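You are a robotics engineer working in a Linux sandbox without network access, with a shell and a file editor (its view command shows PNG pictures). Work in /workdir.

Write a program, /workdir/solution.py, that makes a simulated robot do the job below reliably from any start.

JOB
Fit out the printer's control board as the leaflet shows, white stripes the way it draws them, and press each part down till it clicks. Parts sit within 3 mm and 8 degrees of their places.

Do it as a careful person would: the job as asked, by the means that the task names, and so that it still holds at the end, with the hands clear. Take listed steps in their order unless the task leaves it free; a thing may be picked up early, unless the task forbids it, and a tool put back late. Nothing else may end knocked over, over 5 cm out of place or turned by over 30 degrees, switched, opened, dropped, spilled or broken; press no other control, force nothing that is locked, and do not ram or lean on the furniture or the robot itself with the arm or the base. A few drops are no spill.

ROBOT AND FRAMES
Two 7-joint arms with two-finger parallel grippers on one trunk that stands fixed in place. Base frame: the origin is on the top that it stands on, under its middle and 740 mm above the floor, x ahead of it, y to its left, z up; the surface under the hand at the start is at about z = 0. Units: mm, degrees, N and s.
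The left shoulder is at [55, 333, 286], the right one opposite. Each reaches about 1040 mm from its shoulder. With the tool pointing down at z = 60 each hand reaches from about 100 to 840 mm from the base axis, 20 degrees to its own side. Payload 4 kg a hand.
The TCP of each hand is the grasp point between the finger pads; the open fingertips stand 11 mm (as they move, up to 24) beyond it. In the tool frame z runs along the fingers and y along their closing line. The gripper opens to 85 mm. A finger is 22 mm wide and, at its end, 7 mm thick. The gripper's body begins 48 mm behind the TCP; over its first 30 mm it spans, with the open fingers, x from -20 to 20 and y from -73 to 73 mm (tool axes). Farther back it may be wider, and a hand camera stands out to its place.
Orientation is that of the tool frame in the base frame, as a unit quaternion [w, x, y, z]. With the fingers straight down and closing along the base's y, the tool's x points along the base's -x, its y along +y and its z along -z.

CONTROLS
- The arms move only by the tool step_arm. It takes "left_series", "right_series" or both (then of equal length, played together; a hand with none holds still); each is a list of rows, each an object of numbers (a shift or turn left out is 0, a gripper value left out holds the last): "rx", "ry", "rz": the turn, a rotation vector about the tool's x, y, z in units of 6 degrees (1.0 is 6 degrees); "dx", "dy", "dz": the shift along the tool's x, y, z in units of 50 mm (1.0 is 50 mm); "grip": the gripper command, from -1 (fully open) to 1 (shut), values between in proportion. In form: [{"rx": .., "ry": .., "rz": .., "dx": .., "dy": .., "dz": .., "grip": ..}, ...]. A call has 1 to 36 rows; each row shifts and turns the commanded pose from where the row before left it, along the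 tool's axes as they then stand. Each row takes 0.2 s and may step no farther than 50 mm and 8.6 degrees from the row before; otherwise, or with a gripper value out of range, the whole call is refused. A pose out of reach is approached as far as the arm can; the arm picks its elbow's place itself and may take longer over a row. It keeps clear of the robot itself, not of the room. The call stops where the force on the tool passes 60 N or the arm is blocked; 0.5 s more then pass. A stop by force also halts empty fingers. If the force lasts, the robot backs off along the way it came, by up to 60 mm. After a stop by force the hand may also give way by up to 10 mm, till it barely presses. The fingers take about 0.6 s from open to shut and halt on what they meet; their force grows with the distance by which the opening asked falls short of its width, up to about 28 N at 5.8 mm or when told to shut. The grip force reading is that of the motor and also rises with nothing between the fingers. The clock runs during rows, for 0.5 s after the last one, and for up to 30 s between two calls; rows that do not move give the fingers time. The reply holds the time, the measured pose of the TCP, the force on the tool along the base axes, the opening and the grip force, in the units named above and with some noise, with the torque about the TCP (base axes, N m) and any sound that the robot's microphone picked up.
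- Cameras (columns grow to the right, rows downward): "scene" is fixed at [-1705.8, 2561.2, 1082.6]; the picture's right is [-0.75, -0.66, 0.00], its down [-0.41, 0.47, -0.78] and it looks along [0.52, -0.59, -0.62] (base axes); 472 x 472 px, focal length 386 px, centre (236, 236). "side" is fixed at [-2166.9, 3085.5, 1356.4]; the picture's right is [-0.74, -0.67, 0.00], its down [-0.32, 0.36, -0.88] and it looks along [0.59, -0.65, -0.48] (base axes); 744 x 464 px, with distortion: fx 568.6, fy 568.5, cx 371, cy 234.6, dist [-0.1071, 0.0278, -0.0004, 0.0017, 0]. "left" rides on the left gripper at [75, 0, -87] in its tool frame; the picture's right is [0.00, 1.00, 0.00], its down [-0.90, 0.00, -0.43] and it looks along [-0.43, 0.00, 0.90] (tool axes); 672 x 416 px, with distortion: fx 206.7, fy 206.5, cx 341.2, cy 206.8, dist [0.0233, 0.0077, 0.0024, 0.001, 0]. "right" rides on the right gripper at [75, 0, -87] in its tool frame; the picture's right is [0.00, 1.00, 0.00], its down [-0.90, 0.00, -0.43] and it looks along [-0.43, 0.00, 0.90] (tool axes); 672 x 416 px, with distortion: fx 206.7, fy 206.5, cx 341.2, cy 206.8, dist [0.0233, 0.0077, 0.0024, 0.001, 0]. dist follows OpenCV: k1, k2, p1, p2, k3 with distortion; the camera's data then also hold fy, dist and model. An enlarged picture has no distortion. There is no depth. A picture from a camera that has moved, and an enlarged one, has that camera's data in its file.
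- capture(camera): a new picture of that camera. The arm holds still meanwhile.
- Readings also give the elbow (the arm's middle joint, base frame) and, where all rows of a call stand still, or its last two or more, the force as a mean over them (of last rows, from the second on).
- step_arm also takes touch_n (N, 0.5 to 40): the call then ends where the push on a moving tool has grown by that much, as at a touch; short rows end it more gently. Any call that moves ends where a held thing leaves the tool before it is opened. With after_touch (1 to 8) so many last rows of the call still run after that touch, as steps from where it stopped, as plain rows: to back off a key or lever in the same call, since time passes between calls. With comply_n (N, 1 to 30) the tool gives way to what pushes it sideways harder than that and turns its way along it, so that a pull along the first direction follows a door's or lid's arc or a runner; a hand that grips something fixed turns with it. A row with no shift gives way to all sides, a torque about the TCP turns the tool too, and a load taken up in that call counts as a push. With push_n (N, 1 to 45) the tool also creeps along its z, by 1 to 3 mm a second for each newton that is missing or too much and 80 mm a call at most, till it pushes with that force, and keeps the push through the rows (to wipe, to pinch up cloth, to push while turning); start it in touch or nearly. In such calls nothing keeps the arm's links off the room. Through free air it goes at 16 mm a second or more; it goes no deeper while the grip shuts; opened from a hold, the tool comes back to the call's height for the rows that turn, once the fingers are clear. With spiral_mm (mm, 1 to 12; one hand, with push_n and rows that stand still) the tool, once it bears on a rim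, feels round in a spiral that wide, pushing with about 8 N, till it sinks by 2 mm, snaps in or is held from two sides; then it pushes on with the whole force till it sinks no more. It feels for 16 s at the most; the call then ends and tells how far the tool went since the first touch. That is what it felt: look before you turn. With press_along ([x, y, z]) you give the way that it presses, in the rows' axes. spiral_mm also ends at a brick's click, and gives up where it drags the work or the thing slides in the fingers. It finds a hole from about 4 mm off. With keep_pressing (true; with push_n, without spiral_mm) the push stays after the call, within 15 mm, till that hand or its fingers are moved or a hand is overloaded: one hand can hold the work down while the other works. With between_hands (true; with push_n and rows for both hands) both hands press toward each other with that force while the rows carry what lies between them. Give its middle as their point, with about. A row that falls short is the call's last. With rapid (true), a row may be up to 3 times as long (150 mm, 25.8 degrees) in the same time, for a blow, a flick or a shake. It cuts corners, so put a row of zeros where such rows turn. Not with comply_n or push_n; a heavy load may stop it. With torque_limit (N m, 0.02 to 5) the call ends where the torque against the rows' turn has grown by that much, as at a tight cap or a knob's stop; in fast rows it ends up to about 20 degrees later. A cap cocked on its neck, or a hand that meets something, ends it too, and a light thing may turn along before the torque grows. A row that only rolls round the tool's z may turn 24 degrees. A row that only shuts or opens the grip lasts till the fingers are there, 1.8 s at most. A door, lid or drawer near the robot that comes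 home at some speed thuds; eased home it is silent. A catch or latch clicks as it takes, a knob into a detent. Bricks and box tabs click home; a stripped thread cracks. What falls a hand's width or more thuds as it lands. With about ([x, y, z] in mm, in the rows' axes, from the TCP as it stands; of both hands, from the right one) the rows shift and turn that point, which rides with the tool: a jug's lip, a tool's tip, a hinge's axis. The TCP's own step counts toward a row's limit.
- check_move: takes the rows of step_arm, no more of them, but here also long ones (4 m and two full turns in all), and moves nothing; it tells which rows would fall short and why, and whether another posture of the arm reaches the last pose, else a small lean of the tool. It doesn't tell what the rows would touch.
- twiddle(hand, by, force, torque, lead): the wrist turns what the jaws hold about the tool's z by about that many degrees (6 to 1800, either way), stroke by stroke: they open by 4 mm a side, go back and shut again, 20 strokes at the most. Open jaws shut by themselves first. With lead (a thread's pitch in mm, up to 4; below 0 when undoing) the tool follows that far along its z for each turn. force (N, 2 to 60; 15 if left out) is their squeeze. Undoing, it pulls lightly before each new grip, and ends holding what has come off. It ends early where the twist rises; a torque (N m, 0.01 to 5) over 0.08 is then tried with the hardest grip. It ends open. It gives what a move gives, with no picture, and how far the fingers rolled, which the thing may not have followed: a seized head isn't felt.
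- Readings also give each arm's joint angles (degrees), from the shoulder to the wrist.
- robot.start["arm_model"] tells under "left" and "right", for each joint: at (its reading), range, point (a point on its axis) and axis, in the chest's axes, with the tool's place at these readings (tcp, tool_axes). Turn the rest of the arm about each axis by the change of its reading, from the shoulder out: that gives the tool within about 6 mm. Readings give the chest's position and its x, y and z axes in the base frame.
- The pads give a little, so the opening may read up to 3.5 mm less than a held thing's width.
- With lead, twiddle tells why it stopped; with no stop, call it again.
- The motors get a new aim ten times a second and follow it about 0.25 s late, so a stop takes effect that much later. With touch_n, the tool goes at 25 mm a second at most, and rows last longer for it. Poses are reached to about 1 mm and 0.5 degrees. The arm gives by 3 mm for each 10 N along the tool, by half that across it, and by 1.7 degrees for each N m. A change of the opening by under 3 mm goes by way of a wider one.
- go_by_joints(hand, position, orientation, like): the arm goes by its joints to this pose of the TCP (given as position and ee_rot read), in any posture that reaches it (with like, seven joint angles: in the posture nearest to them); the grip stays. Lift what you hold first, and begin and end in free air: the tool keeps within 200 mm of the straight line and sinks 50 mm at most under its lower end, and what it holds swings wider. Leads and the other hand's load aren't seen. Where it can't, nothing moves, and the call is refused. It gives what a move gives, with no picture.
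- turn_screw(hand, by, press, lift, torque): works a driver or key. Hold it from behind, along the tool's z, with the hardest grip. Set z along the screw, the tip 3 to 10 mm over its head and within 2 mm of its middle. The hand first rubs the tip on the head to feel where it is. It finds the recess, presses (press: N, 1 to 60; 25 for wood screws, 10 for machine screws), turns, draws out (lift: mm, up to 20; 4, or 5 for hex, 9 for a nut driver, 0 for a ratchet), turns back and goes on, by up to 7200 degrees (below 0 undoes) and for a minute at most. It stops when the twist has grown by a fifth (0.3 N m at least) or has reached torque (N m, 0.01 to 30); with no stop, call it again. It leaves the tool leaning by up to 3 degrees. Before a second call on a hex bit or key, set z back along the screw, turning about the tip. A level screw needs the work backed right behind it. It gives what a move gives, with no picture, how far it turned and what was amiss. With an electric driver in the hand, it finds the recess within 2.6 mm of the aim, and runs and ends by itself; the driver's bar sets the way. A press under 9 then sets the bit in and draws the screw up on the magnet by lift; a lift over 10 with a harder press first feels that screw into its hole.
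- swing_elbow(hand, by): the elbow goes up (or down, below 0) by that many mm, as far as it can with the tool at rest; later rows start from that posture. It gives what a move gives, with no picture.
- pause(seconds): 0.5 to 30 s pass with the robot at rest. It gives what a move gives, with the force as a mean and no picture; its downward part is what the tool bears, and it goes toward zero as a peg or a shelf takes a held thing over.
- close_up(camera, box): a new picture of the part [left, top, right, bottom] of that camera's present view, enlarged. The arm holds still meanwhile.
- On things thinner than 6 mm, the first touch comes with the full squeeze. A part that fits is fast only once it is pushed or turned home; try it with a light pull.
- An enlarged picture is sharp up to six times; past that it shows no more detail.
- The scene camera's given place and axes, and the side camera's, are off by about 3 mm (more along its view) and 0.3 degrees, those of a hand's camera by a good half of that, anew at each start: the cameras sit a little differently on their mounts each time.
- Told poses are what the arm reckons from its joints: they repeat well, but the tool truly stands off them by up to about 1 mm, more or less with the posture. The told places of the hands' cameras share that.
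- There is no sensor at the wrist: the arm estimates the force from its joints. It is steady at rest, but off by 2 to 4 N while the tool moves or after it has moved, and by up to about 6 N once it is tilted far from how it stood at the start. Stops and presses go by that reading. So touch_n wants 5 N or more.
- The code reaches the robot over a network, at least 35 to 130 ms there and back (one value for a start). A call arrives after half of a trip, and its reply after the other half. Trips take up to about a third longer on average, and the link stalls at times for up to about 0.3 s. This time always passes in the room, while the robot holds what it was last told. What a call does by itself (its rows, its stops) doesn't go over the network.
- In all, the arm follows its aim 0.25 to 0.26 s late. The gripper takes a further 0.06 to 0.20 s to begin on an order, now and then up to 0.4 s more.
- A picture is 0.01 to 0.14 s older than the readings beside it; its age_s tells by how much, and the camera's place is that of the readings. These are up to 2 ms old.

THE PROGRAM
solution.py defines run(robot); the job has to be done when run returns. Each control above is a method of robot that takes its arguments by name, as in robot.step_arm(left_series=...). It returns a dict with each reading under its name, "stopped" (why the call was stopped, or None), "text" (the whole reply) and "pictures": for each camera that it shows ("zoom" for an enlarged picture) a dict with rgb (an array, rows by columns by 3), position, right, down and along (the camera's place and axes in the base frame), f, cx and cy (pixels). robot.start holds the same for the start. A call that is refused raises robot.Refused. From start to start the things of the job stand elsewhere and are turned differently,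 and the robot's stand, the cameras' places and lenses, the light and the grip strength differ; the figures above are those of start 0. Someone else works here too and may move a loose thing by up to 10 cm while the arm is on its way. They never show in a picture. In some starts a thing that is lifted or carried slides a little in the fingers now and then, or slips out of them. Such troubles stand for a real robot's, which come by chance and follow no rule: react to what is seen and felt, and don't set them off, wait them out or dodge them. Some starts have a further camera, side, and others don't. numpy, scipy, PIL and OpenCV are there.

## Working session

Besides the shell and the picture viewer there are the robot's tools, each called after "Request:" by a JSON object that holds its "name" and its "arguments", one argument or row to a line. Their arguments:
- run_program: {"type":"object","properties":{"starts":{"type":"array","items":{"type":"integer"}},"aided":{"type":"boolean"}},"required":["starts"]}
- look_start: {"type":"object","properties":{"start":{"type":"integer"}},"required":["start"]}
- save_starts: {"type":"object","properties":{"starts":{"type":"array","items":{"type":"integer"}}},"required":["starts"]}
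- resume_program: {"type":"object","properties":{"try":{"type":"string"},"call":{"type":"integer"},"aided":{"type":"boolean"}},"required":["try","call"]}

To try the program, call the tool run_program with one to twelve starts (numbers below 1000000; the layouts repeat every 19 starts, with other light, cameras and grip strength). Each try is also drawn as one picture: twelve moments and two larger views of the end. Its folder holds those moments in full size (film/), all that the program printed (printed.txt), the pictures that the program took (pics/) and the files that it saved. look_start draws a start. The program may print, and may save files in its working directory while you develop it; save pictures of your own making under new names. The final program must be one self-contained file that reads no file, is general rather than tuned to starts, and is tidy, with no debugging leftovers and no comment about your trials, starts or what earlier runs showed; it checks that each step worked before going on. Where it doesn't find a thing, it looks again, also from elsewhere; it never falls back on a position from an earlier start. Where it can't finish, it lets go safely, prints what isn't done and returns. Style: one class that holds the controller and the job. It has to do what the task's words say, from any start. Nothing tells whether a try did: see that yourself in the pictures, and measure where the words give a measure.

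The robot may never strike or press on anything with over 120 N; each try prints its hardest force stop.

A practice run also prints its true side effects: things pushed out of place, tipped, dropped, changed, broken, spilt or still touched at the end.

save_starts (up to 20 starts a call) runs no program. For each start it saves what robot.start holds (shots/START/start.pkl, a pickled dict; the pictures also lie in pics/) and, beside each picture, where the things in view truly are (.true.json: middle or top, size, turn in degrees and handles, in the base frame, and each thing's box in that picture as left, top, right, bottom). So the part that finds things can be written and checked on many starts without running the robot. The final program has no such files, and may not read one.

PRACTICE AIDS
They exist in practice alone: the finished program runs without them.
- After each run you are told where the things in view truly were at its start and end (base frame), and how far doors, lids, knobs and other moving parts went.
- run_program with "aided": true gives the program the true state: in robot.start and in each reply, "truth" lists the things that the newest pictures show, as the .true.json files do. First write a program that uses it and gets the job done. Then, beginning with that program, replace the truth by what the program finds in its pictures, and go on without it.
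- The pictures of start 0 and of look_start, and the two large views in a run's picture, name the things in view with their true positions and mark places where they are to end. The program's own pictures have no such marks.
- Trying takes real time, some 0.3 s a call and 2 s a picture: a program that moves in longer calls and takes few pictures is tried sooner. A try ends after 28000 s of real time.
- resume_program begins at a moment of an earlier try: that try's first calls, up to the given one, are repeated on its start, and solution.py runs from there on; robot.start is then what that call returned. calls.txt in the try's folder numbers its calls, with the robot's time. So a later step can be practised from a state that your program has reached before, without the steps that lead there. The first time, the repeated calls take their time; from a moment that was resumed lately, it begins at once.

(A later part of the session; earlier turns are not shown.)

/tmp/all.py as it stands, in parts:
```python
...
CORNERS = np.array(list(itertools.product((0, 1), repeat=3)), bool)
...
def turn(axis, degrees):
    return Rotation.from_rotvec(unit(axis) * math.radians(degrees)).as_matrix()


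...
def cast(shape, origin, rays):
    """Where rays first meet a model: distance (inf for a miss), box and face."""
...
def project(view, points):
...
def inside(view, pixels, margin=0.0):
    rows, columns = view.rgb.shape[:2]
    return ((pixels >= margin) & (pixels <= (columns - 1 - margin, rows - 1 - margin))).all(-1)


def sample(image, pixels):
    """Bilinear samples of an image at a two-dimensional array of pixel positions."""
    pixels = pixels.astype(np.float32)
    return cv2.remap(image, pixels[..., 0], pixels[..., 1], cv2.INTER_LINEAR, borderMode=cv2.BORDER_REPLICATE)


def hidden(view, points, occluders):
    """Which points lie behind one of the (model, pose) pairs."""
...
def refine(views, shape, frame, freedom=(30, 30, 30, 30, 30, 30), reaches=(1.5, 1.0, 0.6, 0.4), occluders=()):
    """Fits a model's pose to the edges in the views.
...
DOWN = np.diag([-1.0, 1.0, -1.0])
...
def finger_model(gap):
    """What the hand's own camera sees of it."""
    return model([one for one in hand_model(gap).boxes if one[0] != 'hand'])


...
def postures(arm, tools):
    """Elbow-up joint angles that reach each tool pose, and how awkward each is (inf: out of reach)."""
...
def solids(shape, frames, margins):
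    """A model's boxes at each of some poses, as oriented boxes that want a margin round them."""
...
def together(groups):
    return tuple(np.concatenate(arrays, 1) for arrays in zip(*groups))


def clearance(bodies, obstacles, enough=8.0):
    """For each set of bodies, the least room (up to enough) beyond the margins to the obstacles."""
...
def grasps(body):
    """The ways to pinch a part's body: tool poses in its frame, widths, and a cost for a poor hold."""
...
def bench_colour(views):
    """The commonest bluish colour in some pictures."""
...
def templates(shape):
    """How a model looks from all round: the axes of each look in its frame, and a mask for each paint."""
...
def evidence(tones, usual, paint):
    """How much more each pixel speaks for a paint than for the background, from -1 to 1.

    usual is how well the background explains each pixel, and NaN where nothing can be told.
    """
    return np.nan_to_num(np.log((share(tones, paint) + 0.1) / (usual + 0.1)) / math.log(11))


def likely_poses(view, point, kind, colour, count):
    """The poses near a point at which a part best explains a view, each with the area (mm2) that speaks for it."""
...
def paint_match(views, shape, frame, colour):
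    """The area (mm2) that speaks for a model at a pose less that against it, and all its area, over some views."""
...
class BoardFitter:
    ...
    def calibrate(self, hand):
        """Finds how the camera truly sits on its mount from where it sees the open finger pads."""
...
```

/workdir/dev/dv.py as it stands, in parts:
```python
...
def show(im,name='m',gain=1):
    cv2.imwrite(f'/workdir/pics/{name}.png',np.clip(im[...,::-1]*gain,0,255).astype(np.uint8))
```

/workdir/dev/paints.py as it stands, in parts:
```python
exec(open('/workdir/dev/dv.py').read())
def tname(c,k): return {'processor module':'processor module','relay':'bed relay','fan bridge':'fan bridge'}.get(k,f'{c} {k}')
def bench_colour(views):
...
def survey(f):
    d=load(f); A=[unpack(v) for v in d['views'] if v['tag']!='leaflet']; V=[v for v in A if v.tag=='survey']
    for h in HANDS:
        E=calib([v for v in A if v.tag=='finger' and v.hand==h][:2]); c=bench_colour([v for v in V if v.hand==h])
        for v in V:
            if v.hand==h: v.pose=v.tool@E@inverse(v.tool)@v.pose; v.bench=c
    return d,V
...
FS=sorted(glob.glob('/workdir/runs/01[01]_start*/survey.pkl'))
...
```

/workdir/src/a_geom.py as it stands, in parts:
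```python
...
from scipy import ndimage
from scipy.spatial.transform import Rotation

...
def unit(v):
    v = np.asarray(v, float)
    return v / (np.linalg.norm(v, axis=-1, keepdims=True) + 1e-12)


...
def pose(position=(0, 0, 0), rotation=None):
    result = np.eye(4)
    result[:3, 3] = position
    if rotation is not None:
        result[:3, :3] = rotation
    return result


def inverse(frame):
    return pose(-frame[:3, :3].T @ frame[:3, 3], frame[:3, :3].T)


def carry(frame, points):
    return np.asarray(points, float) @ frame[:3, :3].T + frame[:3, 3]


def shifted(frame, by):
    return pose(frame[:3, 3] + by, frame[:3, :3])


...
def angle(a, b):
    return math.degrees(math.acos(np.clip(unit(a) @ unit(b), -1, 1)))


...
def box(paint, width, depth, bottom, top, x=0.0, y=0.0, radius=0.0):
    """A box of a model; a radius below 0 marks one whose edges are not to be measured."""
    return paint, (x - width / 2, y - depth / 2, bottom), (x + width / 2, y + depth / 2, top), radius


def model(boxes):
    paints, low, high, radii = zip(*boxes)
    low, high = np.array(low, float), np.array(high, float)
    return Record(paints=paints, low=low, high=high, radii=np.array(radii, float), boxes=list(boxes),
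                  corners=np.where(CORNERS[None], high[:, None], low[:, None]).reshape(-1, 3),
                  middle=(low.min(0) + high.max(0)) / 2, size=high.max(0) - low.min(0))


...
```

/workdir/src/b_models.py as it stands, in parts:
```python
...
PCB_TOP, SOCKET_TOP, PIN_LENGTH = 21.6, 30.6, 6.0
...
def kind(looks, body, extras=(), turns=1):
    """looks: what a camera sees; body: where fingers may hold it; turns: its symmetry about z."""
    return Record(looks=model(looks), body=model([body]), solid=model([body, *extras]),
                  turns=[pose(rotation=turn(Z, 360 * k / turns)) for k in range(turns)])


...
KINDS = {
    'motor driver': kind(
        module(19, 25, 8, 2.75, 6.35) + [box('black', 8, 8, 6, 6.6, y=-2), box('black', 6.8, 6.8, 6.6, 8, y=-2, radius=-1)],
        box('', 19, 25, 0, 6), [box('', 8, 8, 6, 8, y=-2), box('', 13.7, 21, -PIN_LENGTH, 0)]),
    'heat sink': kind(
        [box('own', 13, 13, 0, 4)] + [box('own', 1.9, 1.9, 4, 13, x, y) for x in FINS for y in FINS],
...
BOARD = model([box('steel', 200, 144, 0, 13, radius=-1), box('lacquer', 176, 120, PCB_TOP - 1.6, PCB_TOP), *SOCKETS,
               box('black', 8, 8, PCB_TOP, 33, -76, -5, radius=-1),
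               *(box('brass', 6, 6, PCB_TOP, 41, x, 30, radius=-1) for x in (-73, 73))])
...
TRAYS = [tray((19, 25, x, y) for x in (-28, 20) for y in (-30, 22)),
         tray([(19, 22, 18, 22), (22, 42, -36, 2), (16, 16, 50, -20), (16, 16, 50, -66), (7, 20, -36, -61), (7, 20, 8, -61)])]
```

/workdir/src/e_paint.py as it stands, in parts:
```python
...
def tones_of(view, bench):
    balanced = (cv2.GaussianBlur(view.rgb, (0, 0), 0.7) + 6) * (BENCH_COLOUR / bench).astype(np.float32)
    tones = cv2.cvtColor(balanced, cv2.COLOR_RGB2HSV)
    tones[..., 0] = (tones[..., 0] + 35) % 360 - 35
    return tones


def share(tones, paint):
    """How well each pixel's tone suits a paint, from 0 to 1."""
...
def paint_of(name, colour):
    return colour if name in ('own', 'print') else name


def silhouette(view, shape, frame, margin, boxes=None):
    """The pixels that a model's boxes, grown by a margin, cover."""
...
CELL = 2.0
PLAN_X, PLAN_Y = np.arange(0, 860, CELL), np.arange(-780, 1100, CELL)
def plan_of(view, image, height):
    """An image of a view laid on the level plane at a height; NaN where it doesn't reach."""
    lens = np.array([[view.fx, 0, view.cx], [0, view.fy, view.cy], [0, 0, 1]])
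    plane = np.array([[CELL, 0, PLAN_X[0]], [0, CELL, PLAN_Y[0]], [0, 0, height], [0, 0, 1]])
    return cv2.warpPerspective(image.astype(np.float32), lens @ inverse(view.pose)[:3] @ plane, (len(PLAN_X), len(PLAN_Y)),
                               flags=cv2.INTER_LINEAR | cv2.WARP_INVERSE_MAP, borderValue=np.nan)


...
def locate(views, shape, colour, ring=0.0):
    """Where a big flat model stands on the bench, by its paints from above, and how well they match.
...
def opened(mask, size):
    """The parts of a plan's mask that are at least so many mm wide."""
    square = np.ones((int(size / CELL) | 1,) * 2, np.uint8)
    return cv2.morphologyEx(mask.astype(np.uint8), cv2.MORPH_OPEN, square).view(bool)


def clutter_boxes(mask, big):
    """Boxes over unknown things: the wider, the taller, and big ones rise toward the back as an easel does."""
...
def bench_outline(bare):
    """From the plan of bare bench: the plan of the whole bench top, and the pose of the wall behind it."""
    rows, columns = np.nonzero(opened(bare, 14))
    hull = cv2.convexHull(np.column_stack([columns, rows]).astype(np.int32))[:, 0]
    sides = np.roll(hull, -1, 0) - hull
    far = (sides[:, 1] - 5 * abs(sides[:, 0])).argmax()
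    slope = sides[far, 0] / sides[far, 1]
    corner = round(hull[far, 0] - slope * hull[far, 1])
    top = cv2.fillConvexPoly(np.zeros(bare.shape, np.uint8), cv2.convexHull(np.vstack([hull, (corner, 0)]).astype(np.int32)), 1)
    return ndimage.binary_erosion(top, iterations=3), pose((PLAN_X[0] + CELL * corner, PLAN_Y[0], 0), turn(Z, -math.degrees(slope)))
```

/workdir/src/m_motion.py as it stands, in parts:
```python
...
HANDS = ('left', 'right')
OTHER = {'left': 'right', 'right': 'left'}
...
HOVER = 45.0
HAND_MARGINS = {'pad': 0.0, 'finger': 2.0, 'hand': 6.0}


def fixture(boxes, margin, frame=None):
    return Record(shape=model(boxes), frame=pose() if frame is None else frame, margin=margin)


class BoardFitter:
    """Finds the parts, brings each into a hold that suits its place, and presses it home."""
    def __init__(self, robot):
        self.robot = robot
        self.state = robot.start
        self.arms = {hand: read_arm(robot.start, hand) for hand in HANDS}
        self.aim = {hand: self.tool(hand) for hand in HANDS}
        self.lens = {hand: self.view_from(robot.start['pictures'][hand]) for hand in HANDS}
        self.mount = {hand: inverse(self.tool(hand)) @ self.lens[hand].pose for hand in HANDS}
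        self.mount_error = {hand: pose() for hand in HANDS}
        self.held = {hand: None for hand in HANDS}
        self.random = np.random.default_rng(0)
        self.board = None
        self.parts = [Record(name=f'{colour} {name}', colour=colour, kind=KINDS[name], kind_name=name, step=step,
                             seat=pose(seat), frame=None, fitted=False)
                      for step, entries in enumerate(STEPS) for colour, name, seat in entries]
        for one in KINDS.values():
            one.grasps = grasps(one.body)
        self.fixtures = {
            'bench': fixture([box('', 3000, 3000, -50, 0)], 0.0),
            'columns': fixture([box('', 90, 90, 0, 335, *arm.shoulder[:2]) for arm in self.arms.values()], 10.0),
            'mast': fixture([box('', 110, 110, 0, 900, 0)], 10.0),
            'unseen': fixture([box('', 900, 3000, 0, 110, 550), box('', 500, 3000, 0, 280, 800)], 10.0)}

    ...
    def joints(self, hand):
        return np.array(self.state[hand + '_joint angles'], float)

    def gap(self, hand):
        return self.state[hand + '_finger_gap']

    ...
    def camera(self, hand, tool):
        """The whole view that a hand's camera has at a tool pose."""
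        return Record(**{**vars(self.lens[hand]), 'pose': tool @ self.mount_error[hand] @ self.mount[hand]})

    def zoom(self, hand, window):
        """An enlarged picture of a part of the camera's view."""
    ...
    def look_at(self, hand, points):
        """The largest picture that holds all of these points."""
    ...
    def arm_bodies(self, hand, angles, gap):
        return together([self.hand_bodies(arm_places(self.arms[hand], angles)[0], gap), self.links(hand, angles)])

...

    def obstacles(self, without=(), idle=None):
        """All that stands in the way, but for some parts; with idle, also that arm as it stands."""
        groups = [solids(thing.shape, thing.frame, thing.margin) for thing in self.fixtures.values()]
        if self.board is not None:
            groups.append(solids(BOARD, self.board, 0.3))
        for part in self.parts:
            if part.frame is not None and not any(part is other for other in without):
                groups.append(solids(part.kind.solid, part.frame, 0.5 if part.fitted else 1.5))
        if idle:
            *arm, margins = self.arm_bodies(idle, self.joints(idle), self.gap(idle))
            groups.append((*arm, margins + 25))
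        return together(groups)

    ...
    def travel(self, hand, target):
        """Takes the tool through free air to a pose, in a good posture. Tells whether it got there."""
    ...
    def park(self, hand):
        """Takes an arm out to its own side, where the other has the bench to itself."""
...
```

```bash
cd /workdir && python3 - <<'E'
s=open('src/e_paint.py').read()
s=s.replace('''    rows, columns = np.nonzero(opened(bare, 14))
''','''    patches = ndimage.label(opened(bare, 14))[0]
    rows, columns = np.nonzero((patches > 0) & (np.bincount(patches.ravel())[patches] * CELL ** 2 > 12000))
''')
open('src/e_paint.py','w').write(s)
s=open('src/a_geom.py').read()
s=s.replace("from scipy.spatial","from scipy.optimize import linear_sum_assignment\nfrom scipy.spatial")
open('src/a_geom.py','w').write(s)
s=open('src/m_motion.py').read()
s=s.replace('''            one.grasps = grasps(one.body)
''','''            one.grasps, one.templates = grasps(one.body), templates(one.looks)
        self.bench, self.trays, self.bare = {}, [], None
''')
s=s.replace('''        if self.board is not None:
            groups.append(solids(BOARD, self.board, 0.3))
''','''        groups += [solids(shape, frame, 0.3) for shape, frame in self.scenery()]
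''')
s=s.replace('''    def obstacles(self, without=(), idle=None):''','''    def scenery(self):
        """The trays and the board, each with its pose."""
        return self.trays + ([] if self.board is None else [(BOARD, self.board)])

    def obstacles(self, without=(), idle=None):''')
open('src/m_motion.py','w').write(s)
E
cat > src/o_survey.py <<'E'

    def explain(self, view, without=()):
        """Adds to a view how well the known scene, but for some parts, explains each pixel."""
        view.tones = tones_of(view, self.bench[view.hand])
        view.usual = share(view.tones, 'bench')
        for shape, frame in self.scenery():
            for paint in set(shape.paints):
                covered = silhouette(view, shape, frame, 1.5, np.array(shape.paints) == paint)
                view.usual = np.maximum(view.usual, covered * share(view.tones, paint))
        view.occluders = [(finger_model(view.gap), view.tool)]
        view.occluders += [(self.fixtures[name].shape, pose()) for name in ('columns', 'mast')]
        view.occluders += [(part.kind.solid, part.frame) for part in self.parts
                           if part.frame is not None and not any(part is other for other in without)]
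        for shape, frame in view.occluders:
            view.usual[silhouette(view, shape, frame, 1.0)] = np.nan
        view.occluders += self.scenery()
        return view

    def views_of(self, views, point, margin):
        """The views that show a point, the best first."""
        tall = [(thing.shape, thing.frame) for name, thing in self.fixtures.items() if name in ('columns', 'mast', 'tall')]
        showing = [view for view in views if inside(view, project(view, point), margin)
                   and not hidden(view, point[None], tall + [(finger_model(view.gap), view.tool)])[0]]
        return sorted(showing, key=lambda view: np.linalg.norm(view.pose[:3, 3] - point) * (1 if inside(view, project(view, point), 30) else 1.3))

    def find_flat(self, views, shape, colour=None):
        """The pose of a big thing that stands flat on the bench, or None."""
        frame, match = locate(views, shape, colour, 8.0)
        frame, support = refine(self.views_of(views, frame[:3, 3], -100), shape, frame, (6, 6, 0.5, 0.2, 0.2, 4), (7, 5, 3, 2))
        return frame if match > 0.5 and support > 0.25 else None

    def settle(self, part, frame, eye, span=25.0):
        """Slides a part's pose along the line of sight till it rests on what is under it."""
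        ray = unit(carry(frame, part.kind.looks.middle) - eye)
        frames = np.array([shifted(frame, ray * step) for step in np.arange(-span, span, 0.25)])
        under = [solids(shape, place, 0.0) for shape, place in self.scenery() + [(self.fixtures['bench'].shape, pose())]]
        under += [solids(other.kind.solid, other.frame, 0.0) for other in self.parts if other.fitted]
        room = clearance(solids(part.kind.solid, frames, 0.0), together(under), 1.0)
        sunk = np.argmax(np.append(room, -9) < -1.5)
        free = np.flatnonzero(room[:sunk] > 0)
        return frames[max(free.max(initial=0), sunk - 8)] if 0 < sunk < len(frames) else frame

    def identify(self, part, views, point, count, starts=()):
        """The poses near a point that fit a part to the views, the best first, each with its merit from 0 to 1."""
        shape, eye = part.kind.looks, views[0].pose[:3, 3]
        pixel = np.linalg.norm(point - eye) / views[0].fx
        reaches = np.maximum((2.5, 2, 1.2, 0.7, 0.4), 2 * pixel)
        guesses = [self.settle(part, frame, eye) for frame, _ in likely_poses(views[0], point, part.kind, part.colour, count)]
        found = []
        for frame in [*guesses, *starts]:
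            frame, support = refine(views, shape, frame, (3, 3, 3, 8, 8, 8), reaches)
            frame = self.settle(part, frame, eye, 6.0)
            speaking, area = paint_match(views, shape, frame, part.colour)
            found.append(Record(frame=frame, support=support, speaking=speaking, area=area))
        for one in found:
            one.merit = (one.support + one.speaking / max(other.area for other in found)) / 2
        return sorted(found, key=lambda one: -one.merit)

    def read_bench(self, views):
        """Finds the board, the trays, the loose parts and whatever else stands on the bench."""
        for view in views:
            view.tones = tones_of(view, self.bench[view.hand])
        loose = [part for part in self.parts if not part.fitted and not any(held and held[0] is part for held in self.held.values())]
        for part in loose:
            part.frame = None
        self.place_board(self.find_flat(views, self.board_model()))
        self.trays = [(shape, frame) for shape in TRAYS for frame in [self.find_flat(views, shape)] if frame is not None]
        for part in loose:
            if part.kind_name == 'fan bridge':
                part.frame = self.find_flat(views, part.kind.looks, part.colour)
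        places = np.stack(np.meshgrid(PLAN_X, PLAN_Y, 0), -1)[:, :, 0]
        heights = np.full(places.shape[:2], 6.0)
        if self.board is not None:
            heights[(abs(carry(inverse(self.board), places)[..., :2]) < (92, 64)).all(-1)] = PCB_TOP + 8
        strange, bare = np.full(heights.shape, np.nan), np.zeros(heights.shape)
        for view in views:
            self.explain(view)
            bare = np.fmax(bare, plan_of(view, share(view.tones, 'bench'), 0))
            for height in np.unique(heights):
                strange = np.where(heights == height, np.fmin(strange, plan_of(view, 1 - view.usual, height)), strange)
        top, wall = bench_outline(bare > 0.5)
        unknown = opened(np.where(np.isnan(strange), PLAN_X > 450, strange > 0.5) & top, 5)
        big = opened(ndimage.binary_fill_holes(ndimage.binary_closing(unknown, iterations=2)), 56)
        self.fixtures.pop('unseen', None)
        self.fixtures['wall'] = fixture([box('', 200, 4000, 0, 1200, 100, 1000)], 8.0, wall)
        self.fixtures['tall'] = fixture(clutter_boxes(big, big) + [box('', 1, 1, 0, 1)], 3.0)
        small = np.nan_to_num(strange) * (unknown & ~ndimage.binary_dilation(big))
        self.name_blobs(views, [part for part in loose if part.kind_name != 'fan bridge'], small, places + heights[..., None] * Z)
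        for part in loose:
            if part.frame is not None:
                near = abs(carry(inverse(part.frame), places + heights[..., None] * Z) - part.kind.solid.middle)
                small[(near < part.kind.solid.size / 2 + 8).all(-1)] = 0
        clutter = opened(small > 0, 5) & (heights < PCB_TOP)
        self.fixtures['clutter'] = fixture(clutter_boxes(clutter, clutter & False) + [box('', 1, 1, 0, 1)], 0.5)
        self.bare = top & ~big & ~clutter & np.isfinite(strange)
        return Record(strange=strange, big=big, small=small, top=top)

    def name_blobs(self, views, parts, blobs, places):
        """Shares out the unexplained blobs of a plan among the parts that they look most like."""
        density = cv2.GaussianBlur(blobs, (0, 0), 5 / CELL)
        patches = ndimage.label(blobs > 0)[0]
        sizes = np.append(0, np.bincount(patches.ravel())[1:]) * CELL ** 2
        peaks = np.argwhere((density == ndimage.maximum_filter(density, 11)) & (density > 0.15))
        merits, showing = np.zeros((len(parts), len(peaks))), []
        for k, (row, column) in enumerate(peaks):
            point = places[row, column]
            showing.append(self.views_of(views, point, 12)[:3])
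            if not showing[k]:
                continue
            view = showing[k][0]
            size = sizes[patches[max(0, row - 3):row + 4, max(0, column - 3):column + 4]].max()
            pixels = project(view, point + np.stack(np.meshgrid(*np.linspace(-15, 15, 31)[None].repeat(2, 0), 0), -1)[:, :, 0])
            tones, usual = sample(view.tones, pixels), sample(view.usual, pixels)
            for n, part in enumerate(parts):
                paints = {part.colour, 'black'} if 'black' in part.kind.looks.paints else {part.colour}
                if max((evidence(tones, usual, paint) > 0.4).sum() for paint in paints) > 25:
                    frame, speaking = likely_poses(view, point, part.kind, part.colour, 1)[0]
                    merits[n, k] = speaking / max(paint_match([view], part.kind.looks, frame, part.colour)[1], min(size, 1500))
        self.merits = merits, peaks
        for n, k in zip(*linear_sum_assignment(merits, maximize=True)):
            if merits[n, k] > 0.1:
                parts[n].found = self.identify(parts[n], showing[k], places[tuple(peaks[k])], 3)
                parts[n].frame, parts[n].merit = parts[n].found[0].frame, merits[n, k]

    def board_model(self):
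        """The board with the parts fitted so far."""
        boxes = list(BOARD.boxes)
        for part in self.parts:
            if part.fitted:
                for paint, low, high, radius in part.kind.looks.boxes:
                    if high[2] > 0:
                        ends = carry(part.seat @ part.turned, [low, high])
                        boxes.append((paint_of(paint, part.colour), ends.min(0), ends.max(0), radius))
        return model(boxes)

    def place_board(self, frame):
        self.board = frame
        for part in self.parts:
            if part.fitted and frame is not None:
                part.frame = frame @ part.seat @ part.turned
E
cat > dev/o_sur.py <<'E'
exec(open('/workdir/dev/paints.py').read())
exec(open('/workdir/dev/truths.py').read())
class Fake: 
    Refused=Exception
def fitter(d):
    r=Fake(); r.start=d['start']; return BoardFitter(r)
def planpic(f,P):
    im=np.dstack([np.nan_to_num(P.strange,nan=.3)*200]*3); im[~P.top]*=(.5,.5,1); im[P.big]=(60,160,60)
    im=im.astype(np.uint8).copy(); c=lambda p:(int((p[0]-PLAN_X[0])/CELL),int((p[1]-PLAN_Y[0])/CELL))
    for name,col in (('tall',(255,255,0)),('clutter',(255,0,255))):
        s=f.fixtures[name].shape
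        for lo,hi in zip(s.low,s.high): cv2.rectangle(im,c(lo),c(hi),col,1)
    W=f.fixtures['wall'].frame; cv2.line(im,c(W[:3,3]),c(carry(W,(0,1900,0))),(255,0,0))
    for r,cc in f.merits[1]: cv2.circle(im,(int(cc),int(r)),2,(0,255,255),-1)
    for p in f.parts:
        if p.frame is not None: cv2.circle(im,c(carry(p.frame,p.kind.looks.middle)),11,(0,255,0))
    return im.transpose(1,0,2)[::-1,::-1]
if __name__=='__main__':
  sel=[int(a) for a in sys.argv[2:]]; f=None; pics=[]
  for i in sel:
    d,V=survey(FS[i]); t0=time.time()
    if f is None: f=fitter(d); print('init',time.time()-t0); t0=time.time()
    f.bench={v.hand:np.exp(v.bench) for v in V}; f.board=None; f.trays=[]; f.fixtures.pop('tall',None)
    P=f.read_bench(V); print(i,FS[i][-19:-11],'%.0fs'%(time.time()-t0),'peaks',len(f.merits[1]),'boxes',[len(f.fixtures[n].shape.low) for n in('tall','clutter')],'trays',len(f.trays))
    for p in f.parts:
        t=d['truth'][tname(p.colour,p.kind_name)]
        if p.frame is None: print('   MISSING',p.name,t['centre'],t['tilt']); continue
        e=carry(p.frame,p.kind.looks.middle)-t['centre']; tilt=angle(p.frame[:3,2],Z); yaw=(math.degrees(math.atan2(p.frame[1,0],p.frame[0,0]))-t['yaw']); sy=360/len(p.kind.turns); yaw=(yaw+sy/2)%sy-sy/2
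        if np.linalg.norm(e)>3.5 or abs(tilt-t['tilt'])>8 or (t['tilt']<45 and abs(yaw)>6) or getattr(p,'merit',1)<.35:
            print('   ',p.name,t['centre'],'err',e.round(),'tilt %.0f/%d yaw %.0f merit %.2f'%(tilt,t['tilt'],yaw,getattr(p,'merit',1)),[round(o.merit,2) for o in getattr(p,'found',[])])
    pics.append(planpic(f,P)); pickle.dump(dict(board=f.board,trays=f.trays,fixtures=f.fixtures,bare=f.bare,frames=[p.frame for p in f.parts],start=d['start']),open(f'/workdir/dev/scene{i}.pkl','wb'))
  show(np.vstack(pics[:3]),sys.argv[1])
E
python3 dev/o_sur.py m 0 3 18
```

```text
init 5.576664209365845
0 _start19 87s peaks 127 boxes [311, 78] trays 2
    green motor driver [425.0, 868.0, 7.0] err [    9. -1148.     5.] tilt 144/0 yaw -174 merit 0.70 [np.float64(0.54), np.float64(0.52), np.float64(0.52)]
    orange motor driver [213.0, 657.0, 7.0] err [ 268. -727.    1.] tilt 171/0 yaw -95 merit 0.59 [np.float64(0.51), np.float64(0.5), np.float64(0.44)]
    purple heat sink [507.0, 706.0, 7.0] err [ 0. -1.  1.] tilt 95/0 yaw 39 merit 0.59 [np.float64(0.69), np.float64(0.57), np.float64(0.57)]
    green heat sink [175.0, 595.0, 7.0] err [ 0. -1.  1.] tilt 94/0 yaw -42 merit 0.65 [np.float64(0.7), np.float64(0.6), np.float64(0.53)]
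    red heat sink [245.0, 827.0, 7.0] err [  49. -651.    8.] tilt 69/0 yaw -25 merit 0.63 [np.float64(0.54), np.float64(0.5), np.float64(0.5)]
    orange heat sink [337.0, 846.0, 7.0] err [-127. -188.    3.] tilt 110/0 yaw 6 merit 0.47 [np.float64(0.65), np.float64(0.6), np.float64(0.57)]
    blue fuse [468.0, 314.0, 3.0] err [-103. -347.    3.] tilt 68/90 yaw -29 merit 0.43 [np.float64(0.56), np.float64(0.51), np.float64(0.47)]
    red fuse [296.0, 177.0, 7.0] err [ 111. -466.    5.] tilt 44/90 yaw -53 merit 0.70 [np.float64(0.72), np.float64(0.7), np.float64(0.65)]
    grey terminal plug [355.0, 168.0, 16.0] err [ 147. -457.   -2.] tilt 111/0 yaw 17 merit 0.76 [np.float64(0.62), np.float64(0.61), np.float64(0.6)]
3 _start23 36s peaks 36 boxes [171, 43] trays 2
    red motor driver [137.0, 280.0, 7.0] err [ 250. -607.    1.] tilt 172/0 yaw 148 merit 0.64 [np.float64(0.77), np.float64(0.7), np.float64(0.64)]
    purple heat sink [289.0, 477.0, 7.0] err [ 0. -2.  0.] tilt 91/0 yaw -0 merit 0.46 [np.float64(0.7), np.float64(0.67), np.float64(0.62)]
    green heat sink [223.0, 286.0, 11.0] err [2. 2. 0.] tilt 8/0 yaw -1 merit 0.34 [np.float64(0.59), np.float64(0.52), np.float64(0.49)]
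    red heat sink [191.0, 257.0, 7.0] err [-49.  23.   3.] tilt 141/0 yaw 43 merit 0.33 [np.float64(0.53), np.float64(0.49), np.float64(0.43)]
    orange heat sink [153.0, 344.0, 7.0] err [4. 1. 0.] tilt 93/0 yaw -4 merit 0.39 [np.float64(0.58), np.float64(0.57), np.float64(0.54)]
    blue fuse [402.0, -203.0, 11.0] err [ -82. -312.   -1.] tilt 11/61 yaw 10 merit 0.43 [np.float64(0.81), np.float64(0.68), np.float64(0.66)]
    red fuse [352.0, -71.0, 7.0] err [ 0. -0.  2.] tilt 104/90 yaw 25 merit 0.61 [np.float64(0.73), np.float64(0.72), np.float64(0.66)]
    grey terminal plug [293.0, -272.0, 12.0] err [183. -42.   0.] tilt 79/0 yaw 179 merit 0.81 [np.float64(0.35), np.float64(0.35), np.float64(0.24)]
    green terminal plug [305.0, 55.0, 12.0] err [ 1. -2.  0.] tilt 8/0 yaw 2 merit 0.33 [np.float64(0.61), np.float64(0.48), np.float64(0.45)]
18 _start41 35s peaks 35 boxes [192, 34] trays 2
    purple motor driver [327.0, 59.0, 7.0] err [-2. -4.  1.] tilt 3/0 yaw 1 merit 0.41 [np.float64(0.51), np.float64(0.51), np.float64(0.46)]
    green motor driver [388.0, 205.0, 11.0] err [  -4. -632.   -4.] tilt 175/180 yaw -125 merit 0.57 [np.float64(0.74), np.float64(0.73), np.float64(0.55)]
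    red motor driver [253.0, 302.0, 11.0] err [136. -95.   1.] tilt 162/180 yaw -93 merit 0.75 [np.float64(0.7), np.float64(0.68), np.float64(0.61)]
    purple heat sink [331.0, 361.0, 7.0] err [ 3. -1.  1.] tilt 94/0 yaw 29 merit 0.56 [np.float64(0.63), np.float64(0.57), np.float64(0.53)]
    green heat sink [418.0, 66.0, 7.0] err [-1. -3.  0.] tilt 97/0 yaw 11 merit 0.43 [np.float64(0.52), np.float64(0.51), np.float64(0.49)]
    orange heat sink [268.0, 430.0, 7.0] err [-0.  2.  0.] tilt 89/0 yaw 2 merit 0.51 [np.float64(0.78), np.float64(0.76), np.float64(0.73)]
    blue processor module [359.0, -178.0, 15.0] err [-3.  3.  5.] tilt 14/12 yaw -1 merit 0.40 [np.float64(0.63), np.float64(0.5), np.float64(0.46)]
    yellow relay [306.0, -372.0, 12.0] err [-3.  4.  0.] tilt 1/0 yaw 2 merit 0.65 [np.float64(0.59), np.float64(0.49), np.float64(0.48)]
    blue fuse [160.0, -200.0, 3.0] err [-3.  2.  0.] tilt 85/90 yaw 3 merit 0.23 [np.float64(0.5), np.float64(0.49), np.float64(0.45)]
    red fuse [211.0, -181.0, 9.0] err [-1.  1.  4.] tilt 127/107 yaw -5 merit 0.35 [np.float64(0.52), np.float64(0.47), np.float64(0.44)]
    grey terminal plug [211.0, -290.0, 12.0] err [ 259. -120.    0.] tilt 78/90 yaw 115 merit 0.69 [np.float64(0.38), np.float64(0.35), np.float64(0.25)]
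    green terminal plug [393.0, -305.0, 16.0] err [-4.  4.  0.] tilt 3/0 yaw -2 merit 0.56 [np.float64(0.52), np.float64(0.26), np.float64(0.24)]
    pale fan bridge [314.0, 118.0, 24.0] err [ 0. -4. -1.] tilt 0/0 yaw -0 merit 1.00 []
```

View /workdir/pics/m.png

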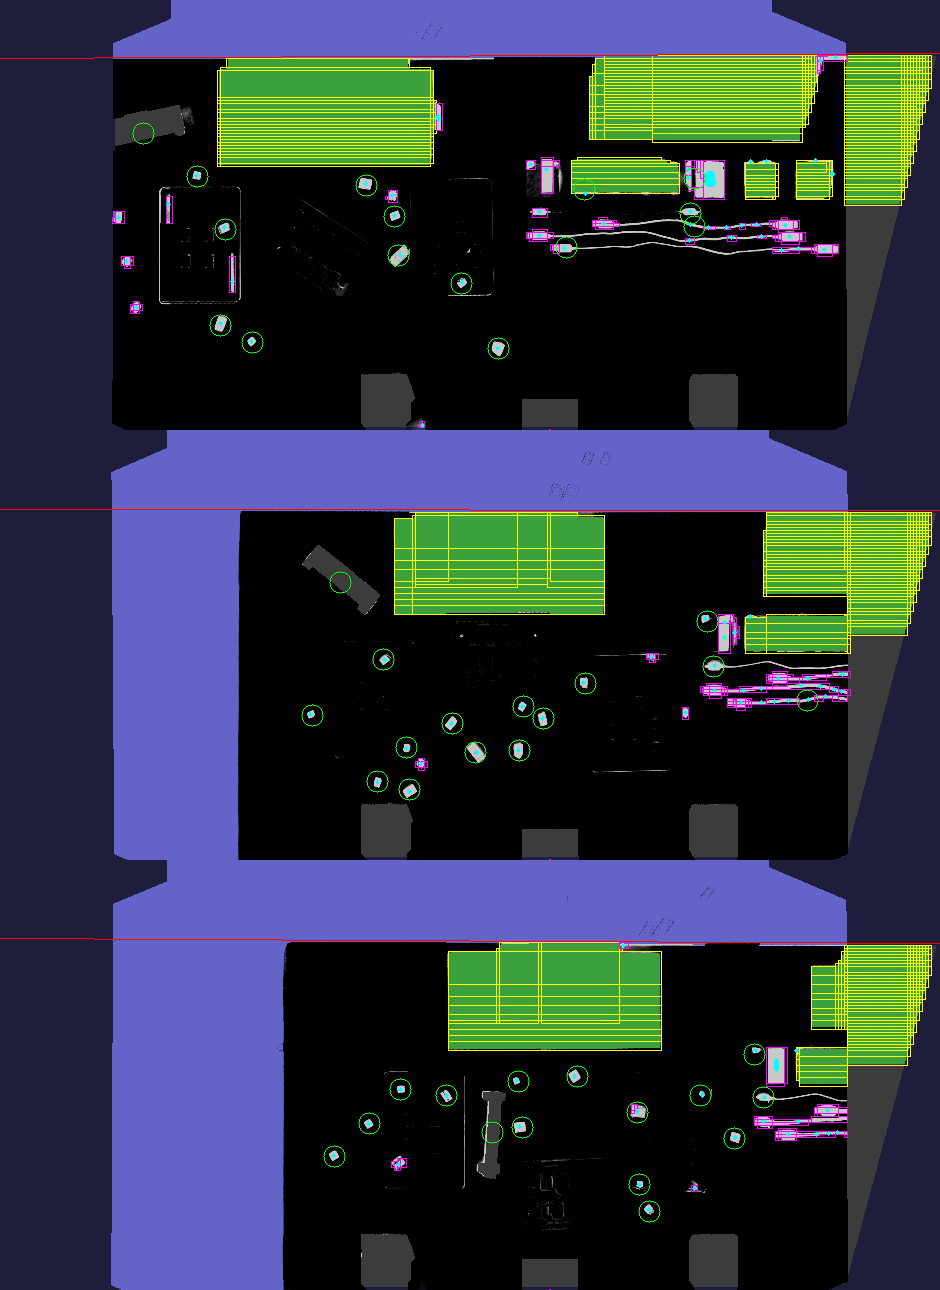

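```bash
cd /workdir
cat > src/o_survey.py <<'E'

    def explain(self, view, without=()):
        """Adds to a view how well the known scene, but for some parts, explains each pixel."""
        view.tones = tones_of(view, self.bench[view.hand])
        view.usual = share(view.tones, 'bench')
        for shape, frame in self.scenery():
            for paint in set(shape.paints):
                covered = silhouette(view, shape, frame, 1.5, np.array(shape.paints) == paint)
                view.usual = np.maximum(view.usual, covered * share(view.tones, paint))
        view.occluders = [(finger_model(view.gap), view.tool)]
        view.occluders += [(self.fixtures[name].shape, pose()) for name in ('columns', 'mast')]
        view.occluders += [(part.kind.solid, part.frame) for part in self.parts if part.frame is not None and part not in without]
        for shape, frame in view.occluders:
            view.usual[silhouette(view, shape, frame, 1.0)] = np.nan
        return view

    def tall_things(self):
        return [(thing.shape, thing.frame) for name, thing in self.fixtures.items() if name in ('columns', 'mast', 'tall')]

    def views_of(self, views, point, margin):
        """The views that show a point."""
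        return [view for view in views if inside(view, project(view, point), margin)
                and not hidden(view, point[None], self.tall_things())[0]]

    def board_model(self):
        """The board with the parts fitted so far."""
        boxes = list(BOARD.boxes)
        for part in self.parts:
            for paint, low, high, radius in part.kind.looks.boxes if part.fitted else ():
                ends = carry(part.seat @ part.turned, [low, high])
                if high[2] > 0:
                    boxes.append((paint_of(paint, part.colour), ends.min(0), ends.max(0), radius))
        return model(boxes)

    def place_board(self, frame):
        self.board = frame
        for part in self.parts:
            if part.fitted:
                part.frame = frame @ part.seat @ part.turned

    def find_flat(self, views, shape, colour=None):
        """The pose of a big thing that stands flat on the bench, or None."""
        frame, match = locate(views, shape, colour, 8.0)
        frame, support = refine(self.views_of(views, frame[:3, 3], -100), shape, frame, (6, 6, 0.5, 0.2, 0.2, 4), (7, 5, 3, 2))
        return frame if match > 0.5 and support > 0.25 else None

    def overviews(self):
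        """Pictures of the whole bench from above; each time from slightly other places."""
        views, (x, shift) = [], SURVEY_SHIFTS[self.surveys % len(SURVEY_SHIFTS)]
        self.surveys += 1
        for hand in (OTHER[self.working], self.working) if self.bench else HANDS[::-1]:
            self.use(hand)
            first = len(views)
            for y, yaw in SURVEY_STATIONS[hand]:
                if self.travel(hand, pose((x, y + shift + 75 * np.sign(yaw), 430), turn(Z, yaw) @ DOWN)):
                    views += [self.zoom(hand, (left, top, left + 220, top + 136)) for left in (131, 331) for top in (0, 112)]
                    if hand not in self.bench and len(views) == first + 4:
                        self.calibrate(hand)
            for view in views[first:]:
                view.pose = self.camera(hand, view.tool).pose
            self.bench.setdefault(hand, bench_colour(views[first:]))
        return views

    def read_bench(self, views):
        """Finds the board, the trays and all else that stands on the bench, and forgets parts that have gone."""
        for view in views:
            self.explain(view, self.parts)
        board = self.find_flat(views, self.board_model())
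        if board is not None:
            self.place_board(board)
        self.trays = [(shape, frame) for shape in TRAYS for frame in [self.find_flat(views, shape)] if frame is not None]
        for part in self.parts:
            if part.kind_name == 'fan bridge' and not part.fitted:
                part.frame = self.find_flat(views, part.kind.looks, part.colour)
            elif part.frame is not None and not part.fitted:
                speaking, area = paint_match(self.views_of(views, part.frame[:3, 3], 15), part.kind.looks, part.frame, part.colour)
                if speaking < -0.3 * area:
                    part.frame = None
        self.places = np.stack(np.meshgrid(PLAN_X, PLAN_Y, 6.0), -1)[:, :, 0]
        if self.board is not None:
            self.places[(abs(carry(inverse(self.board), self.places)[..., :2]) < (92, 64)).all(-1), 2] = PCB_TOP + 8
        heights = self.places[..., 2]
        strange, bare = np.full(heights.shape, np.nan), np.zeros(heights.shape)
        for view in views:
            self.explain(view)
            bare = np.fmax(bare, plan_of(view, share(view.tones, 'bench'), 0))
            for height in np.unique(heights):
                strange = np.where(heights == height, np.fmin(strange, plan_of(view, 1 - view.usual, height)), strange)
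        top, wall = bench_outline(bare > 0.5)
        unknown = np.where(np.isnan(strange), (PLAN_X > 450) & (PLAN_Y < -400)[:, None], strange > 0.45) & top
        big = opened(ndimage.binary_fill_holes(ndimage.binary_closing(opened(unknown, 5), iterations=2)), 56)
        self.fixtures.pop('unseen', None)
        self.fixtures['wall'] = fixture([box('', 200, 4000, 0, 1200, 100, 1000)], 8.0, wall)
        self.fixtures['tall'] = fixture(clutter_boxes(big, big), 3.0)
        self.blobs = unknown & ~ndimage.binary_dilation(big)
        self.bare = top & (ndimage.maximum_filter(bare, 3) > 0.5) & ~big
        self.mark_clutter()

    def mark_clutter(self):
        """Takes the known parts out of the plan of unexplained blobs, and keeps clear of the rest."""
        for part in self.parts:
            if part.frame is not None:
                near = abs(carry(inverse(part.frame), self.places[self.blobs]) - part.kind.solid.middle)
                self.blobs[self.blobs] = (near > part.kind.solid.size / 2 + 7).any(-1)
        clutter = opened(self.blobs, 5) & (self.places[..., 2] < PCB_TOP)
        self.fixtures['clutter'] = fixture(clutter_boxes(clutter, clutter & False), 0.5)

    def suspects(self):
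        """The blobs that may be parts: the place of each, and how unlike a part it is."""
        density = cv2.GaussianBlur(self.blobs.astype(np.float32), (0, 0), 5 / CELL)
        patches = ndimage.label(self.blobs)[0]
        sizes, found = np.append(0, np.bincount(patches.ravel())[1:]) * CELL ** 2, []
        while density.max() > 0.2:
            row, column = np.unravel_index(density.argmax(), density.shape)
            size = sizes[patches[max(0, row - 3):row + 4, max(0, column - 3):column + 4]].max()
            found.append(Record(point=self.places[row, column], doubt=(size > 1500) + 4 * max(0, 0.5 - density.max())))
            cv2.circle(density, (int(column), int(row)), int(22 / CELL), 0, -1)
        return found

    def survey(self):
        """Looks the bench over, and then closely at its blobs till every part is found."""
        self.read_bench(self.overviews())
        spots, last = self.suspects(), np.array([400, 1000, 0]) if self.lost_at is None else self.lost_at
        for _ in range(25):
            missing = [part for part in self.parts if part.frame is None]
            spots = [spot for spot in spots if self.blobs[np.linalg.norm(self.places - spot.point, axis=2) < 7].any()]
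            if not missing or not spots:
                break
            spots.sort(key=lambda spot: np.linalg.norm(spot.point - last) + 1500 * spot.doubt
                       + 1500 * any(np.linalg.norm(spot.point - other) < 15 for other in self.no_parts))
            last = spots.pop(0).point
            if self.examine(last, missing):
                self.mark_clutter()
            else:
                self.no_parts.append(last)

    # -------------------------------------------------------------- looking closely

    def go_and_see(self, point, eyes, distance):
        """Brings a hand's camera to where it sees a point well, and from another side than these eyes did."""
        axes = [turn(Z, yaw) @ DOWN @ turn(Y, lean) for yaw in range(0, 360, 30) for lean in (-12, 10, 30, 50)]
        tools = np.array([pose(point - rotation @ (10, 0, distance + more), rotation) for more in (0, 50) for rotation in axes])
        sights = (tools @ self.mount['left'])[:, :3, 3] - point
        costs = abs(np.degrees(np.arccos(unit(sights)[:, 2])) - 32) / 12 + np.linalg.norm(sights, axis=1) / 30
        for eye in eyes:
            costs += 6 * (unit(sights) @ unit(eye - point) > 0.8)
        for shape, frame in self.tall_things() + self.scenery() + [
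                (part.kind.solid, part.frame) for part in self.parts if part.frame is not None]:
            costs += 3 * (cast(shape, carry(inverse(frame), point + 20 * unit(sights)), sights @ frame[:3, :3])[0] < 1)
        choices = []
        for hand in HANDS:
            options, awkward = postures(self.arms[hand], tools)
            awkward += abs(options - self.joints(hand)).max(2) / 80
            best = options[np.arange(len(tools)), awkward.argmin(1)]
            room = clearance(self.arm_bodies(hand, best, self.gap(hand)), self.obstacles())
            choices += [(cost, hand, k) for k, cost in enumerate(costs + awkward.min(1) + 2 * (hand != self.working))
                        if room[k] > 5 and np.isfinite(cost)]
        for _, hand, k in sorted(choices)[:4]:
            self.use(hand)
            if self.travel(hand, tools[k]):
                return hand
        return None

    def settle(self, kind, frame, eye, span):
        """Slides a part's pose along the line of sight till it rests on what is under it."""
        ray = unit(carry(frame, kind.looks.middle) - eye)
        frames = np.array([shifted(frame, ray * step) for step in np.arange(-span, span, 0.2)])
        under = [solids(shape, place, 0.0) for shape, place in self.scenery() + [(self.fixtures['bench'].shape, pose())]]
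        under += [solids(other.kind.solid, other.frame, 0.0) for other in self.parts if other.fitted]
        room = clearance(solids(kind.solid, frames, 0.0), together(under), 1.0)
        sunk = np.argmax(np.append(room, -9) < -2)
        free = np.flatnonzero(room[:sunk] > 0)
        return frames[max(free.max(initial=0), sunk - 14)] if 0 < sunk < len(frames) else frame

    def identify(self, view, point, parts):
        """Which of some parts lies near a point in a view, and how: all answers, the best first."""
        eye, guesses = view.pose[:3, 3], []
        near = np.linalg.norm(np.stack(np.meshgrid(*map(np.arange, view.rgb.shape[1::-1])), -1)[::3, ::3] - project(view, point), axis=2)
        near = near < 22 * view.fx / np.linalg.norm(point - eye)
        shown = {paint: (evidence(view.tones[::3, ::3][near], view.usual[::3, ::3][near], paint) > 0.4).mean()
                 for paint in {'black', *(part.colour for part in parts)}}
        for name in {part.kind_name for part in parts}:
            colour = max((part.colour for part in parts if part.kind_name == name), key=shown.get)
            if shown[colour] + shown['black'] * ('black' in KINDS[name].looks.paints) > 0.01:
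                guesses += [(speaking, name, frame) for frame, speaking in likely_poses(view, point, KINDS[name], colour, 8)]
        guesses.sort(key=lambda guess: -guess[0])
        answers = []
        for _, name, frame in [guess for guess in guesses[:10] if guess[0] > 0.6 * guesses[0][0]]:
            shape = KINDS[name].looks
            frame, support = refine([view], shape, self.settle(KINDS[name], frame, eye, 25), (3, 3, 3, 8, 8, 8),
                                    (2.5, 2, 1.2, 0.7, 0.4), view.occluders + self.scenery())
            for part in parts:
                if part.kind_name == name:
                    speaking, area = paint_match([view], shape, frame, part.colour)
                    answers.append(Record(part=part, frame=frame, support=support, speaking=speaking, area=area))
        for answer in answers:
            answer.merit = (answer.support + answer.speaking / max(answer.area, *(other.speaking for other in answers))) / 2
        return sorted(answers, key=lambda answer: -answer.merit)

    def examine(self, point, parts):
        """Looks closely at a place, from several sides if need be. Tells whether one of some parts lies there."""
        eyes, size = [], max(70, min(1.5 * part.kind.looks.size.max() for part in parts))
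        for _ in range(3):
            hand = self.go_and_see(point, eyes, size + 20)
            if hand is None:
                return False
            view = self.explain(self.look_at(hand, point + size * (CORNERS - 0.5) * (1, 1, 0.3)), parts)
            eyes.append(view.pose[:3, 3])
            answers = self.identify(view, point, parts)
            if not answers or answers[0].merit < 0.4:
                return False
            best = answers[0]
            if best.merit > 0.65 and all(other.merit < best.merit - 0.015 for other in answers if other.part is not best.part):
                best.part.frame = self.settle(best.part.kind, best.frame, eyes[-1], 12)
                return True
        return False
E
python3 - <<'E'
s=open('src/m_motion.py').read()
s=s.replace('''HAND_MARGINS =''','''SURVEY_STATIONS = {'left': ((720, 90), (380, 90), (700, -90), (400, -90)),
                   'right': ((-380, -90), (-60, -90), (-420, 90), (-100, 90))}
SURVEY_SHIFTS = ((390, 0), (340, 60), (420, -50))
HAND_MARGINS =''')
s=s.replace('''        self.bench, self.trays, self.bare = {}, [], None
''','''        self.bench, self.trays, self.no_parts, self.surveys = {}, [], [], 0
        self.bare = self.blobs = self.places = self.lost_at = self.working = None
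''')
s=s.replace("self.parts = [Record(name","self.parts = [Part(name")
s=s.replace('''def fixture(boxes, margin, frame=None):
    return Record(shape=model(boxes), frame''','''def fixture(boxes, margin, frame=None):
    return Record(shape=model(boxes or [box('', 1, 1, -2, -1)]), frame''')
s=s.replace("Part(name","Record(name")
s=s.replace("if part.frame is not None and not any(part is other for other in without):","if part.frame is not None and part not in without:")
s=s.rstrip('\n')+'''

    def use(self, hand):
        """Makes way for a hand."""
        if self.working != hand:
            self.park(OTHER[hand])
            self.working = hand
'''
open('src/m_motion.py','w').write(s)
s=open('src/o_survey.py').read()
s=s.replace('''            for view in views[first:]:
                view.pose = self.camera(hand, view.tool).pose
''','')
s=s.replace('''                    views += [self.zoom(hand, (left, top, left + 220, top + 136)) for left in (131, 331) for top in (0, 112)]
                    if hand not in self.bench and len(views) == first + 4:
                        self.calibrate(hand)
''','''                    if hand not in self.bench and len(views) == first:
                        self.calibrate(hand)
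                    views += [self.zoom(hand, (left, top, left + 220, top + 136)) for left in (131, 331) for top in (0, 112)]
''')
s=s.replace("(OTHER[self.working], self.working) if self.bench else HANDS[::-1]","(self.working, OTHER[self.working]) if self.bench else HANDS[::-1]")
open('src/o_survey.py','w').write(s)
E
python3 - <<'E'
from types import SimpleNamespace as R
import numpy as np
a=R(name='a',x=np.zeros(3)); b=R(name='b',x=np.zeros(3)); print(a in [b], a in [b,a])
E
grep -n "Record(name" src/m_motion.py
```

```text
False True
34:        self.parts = [Record(name=f'{colour} {name}', colour=colour, kind=KINDS[name], kind_name=name, step=step,
```

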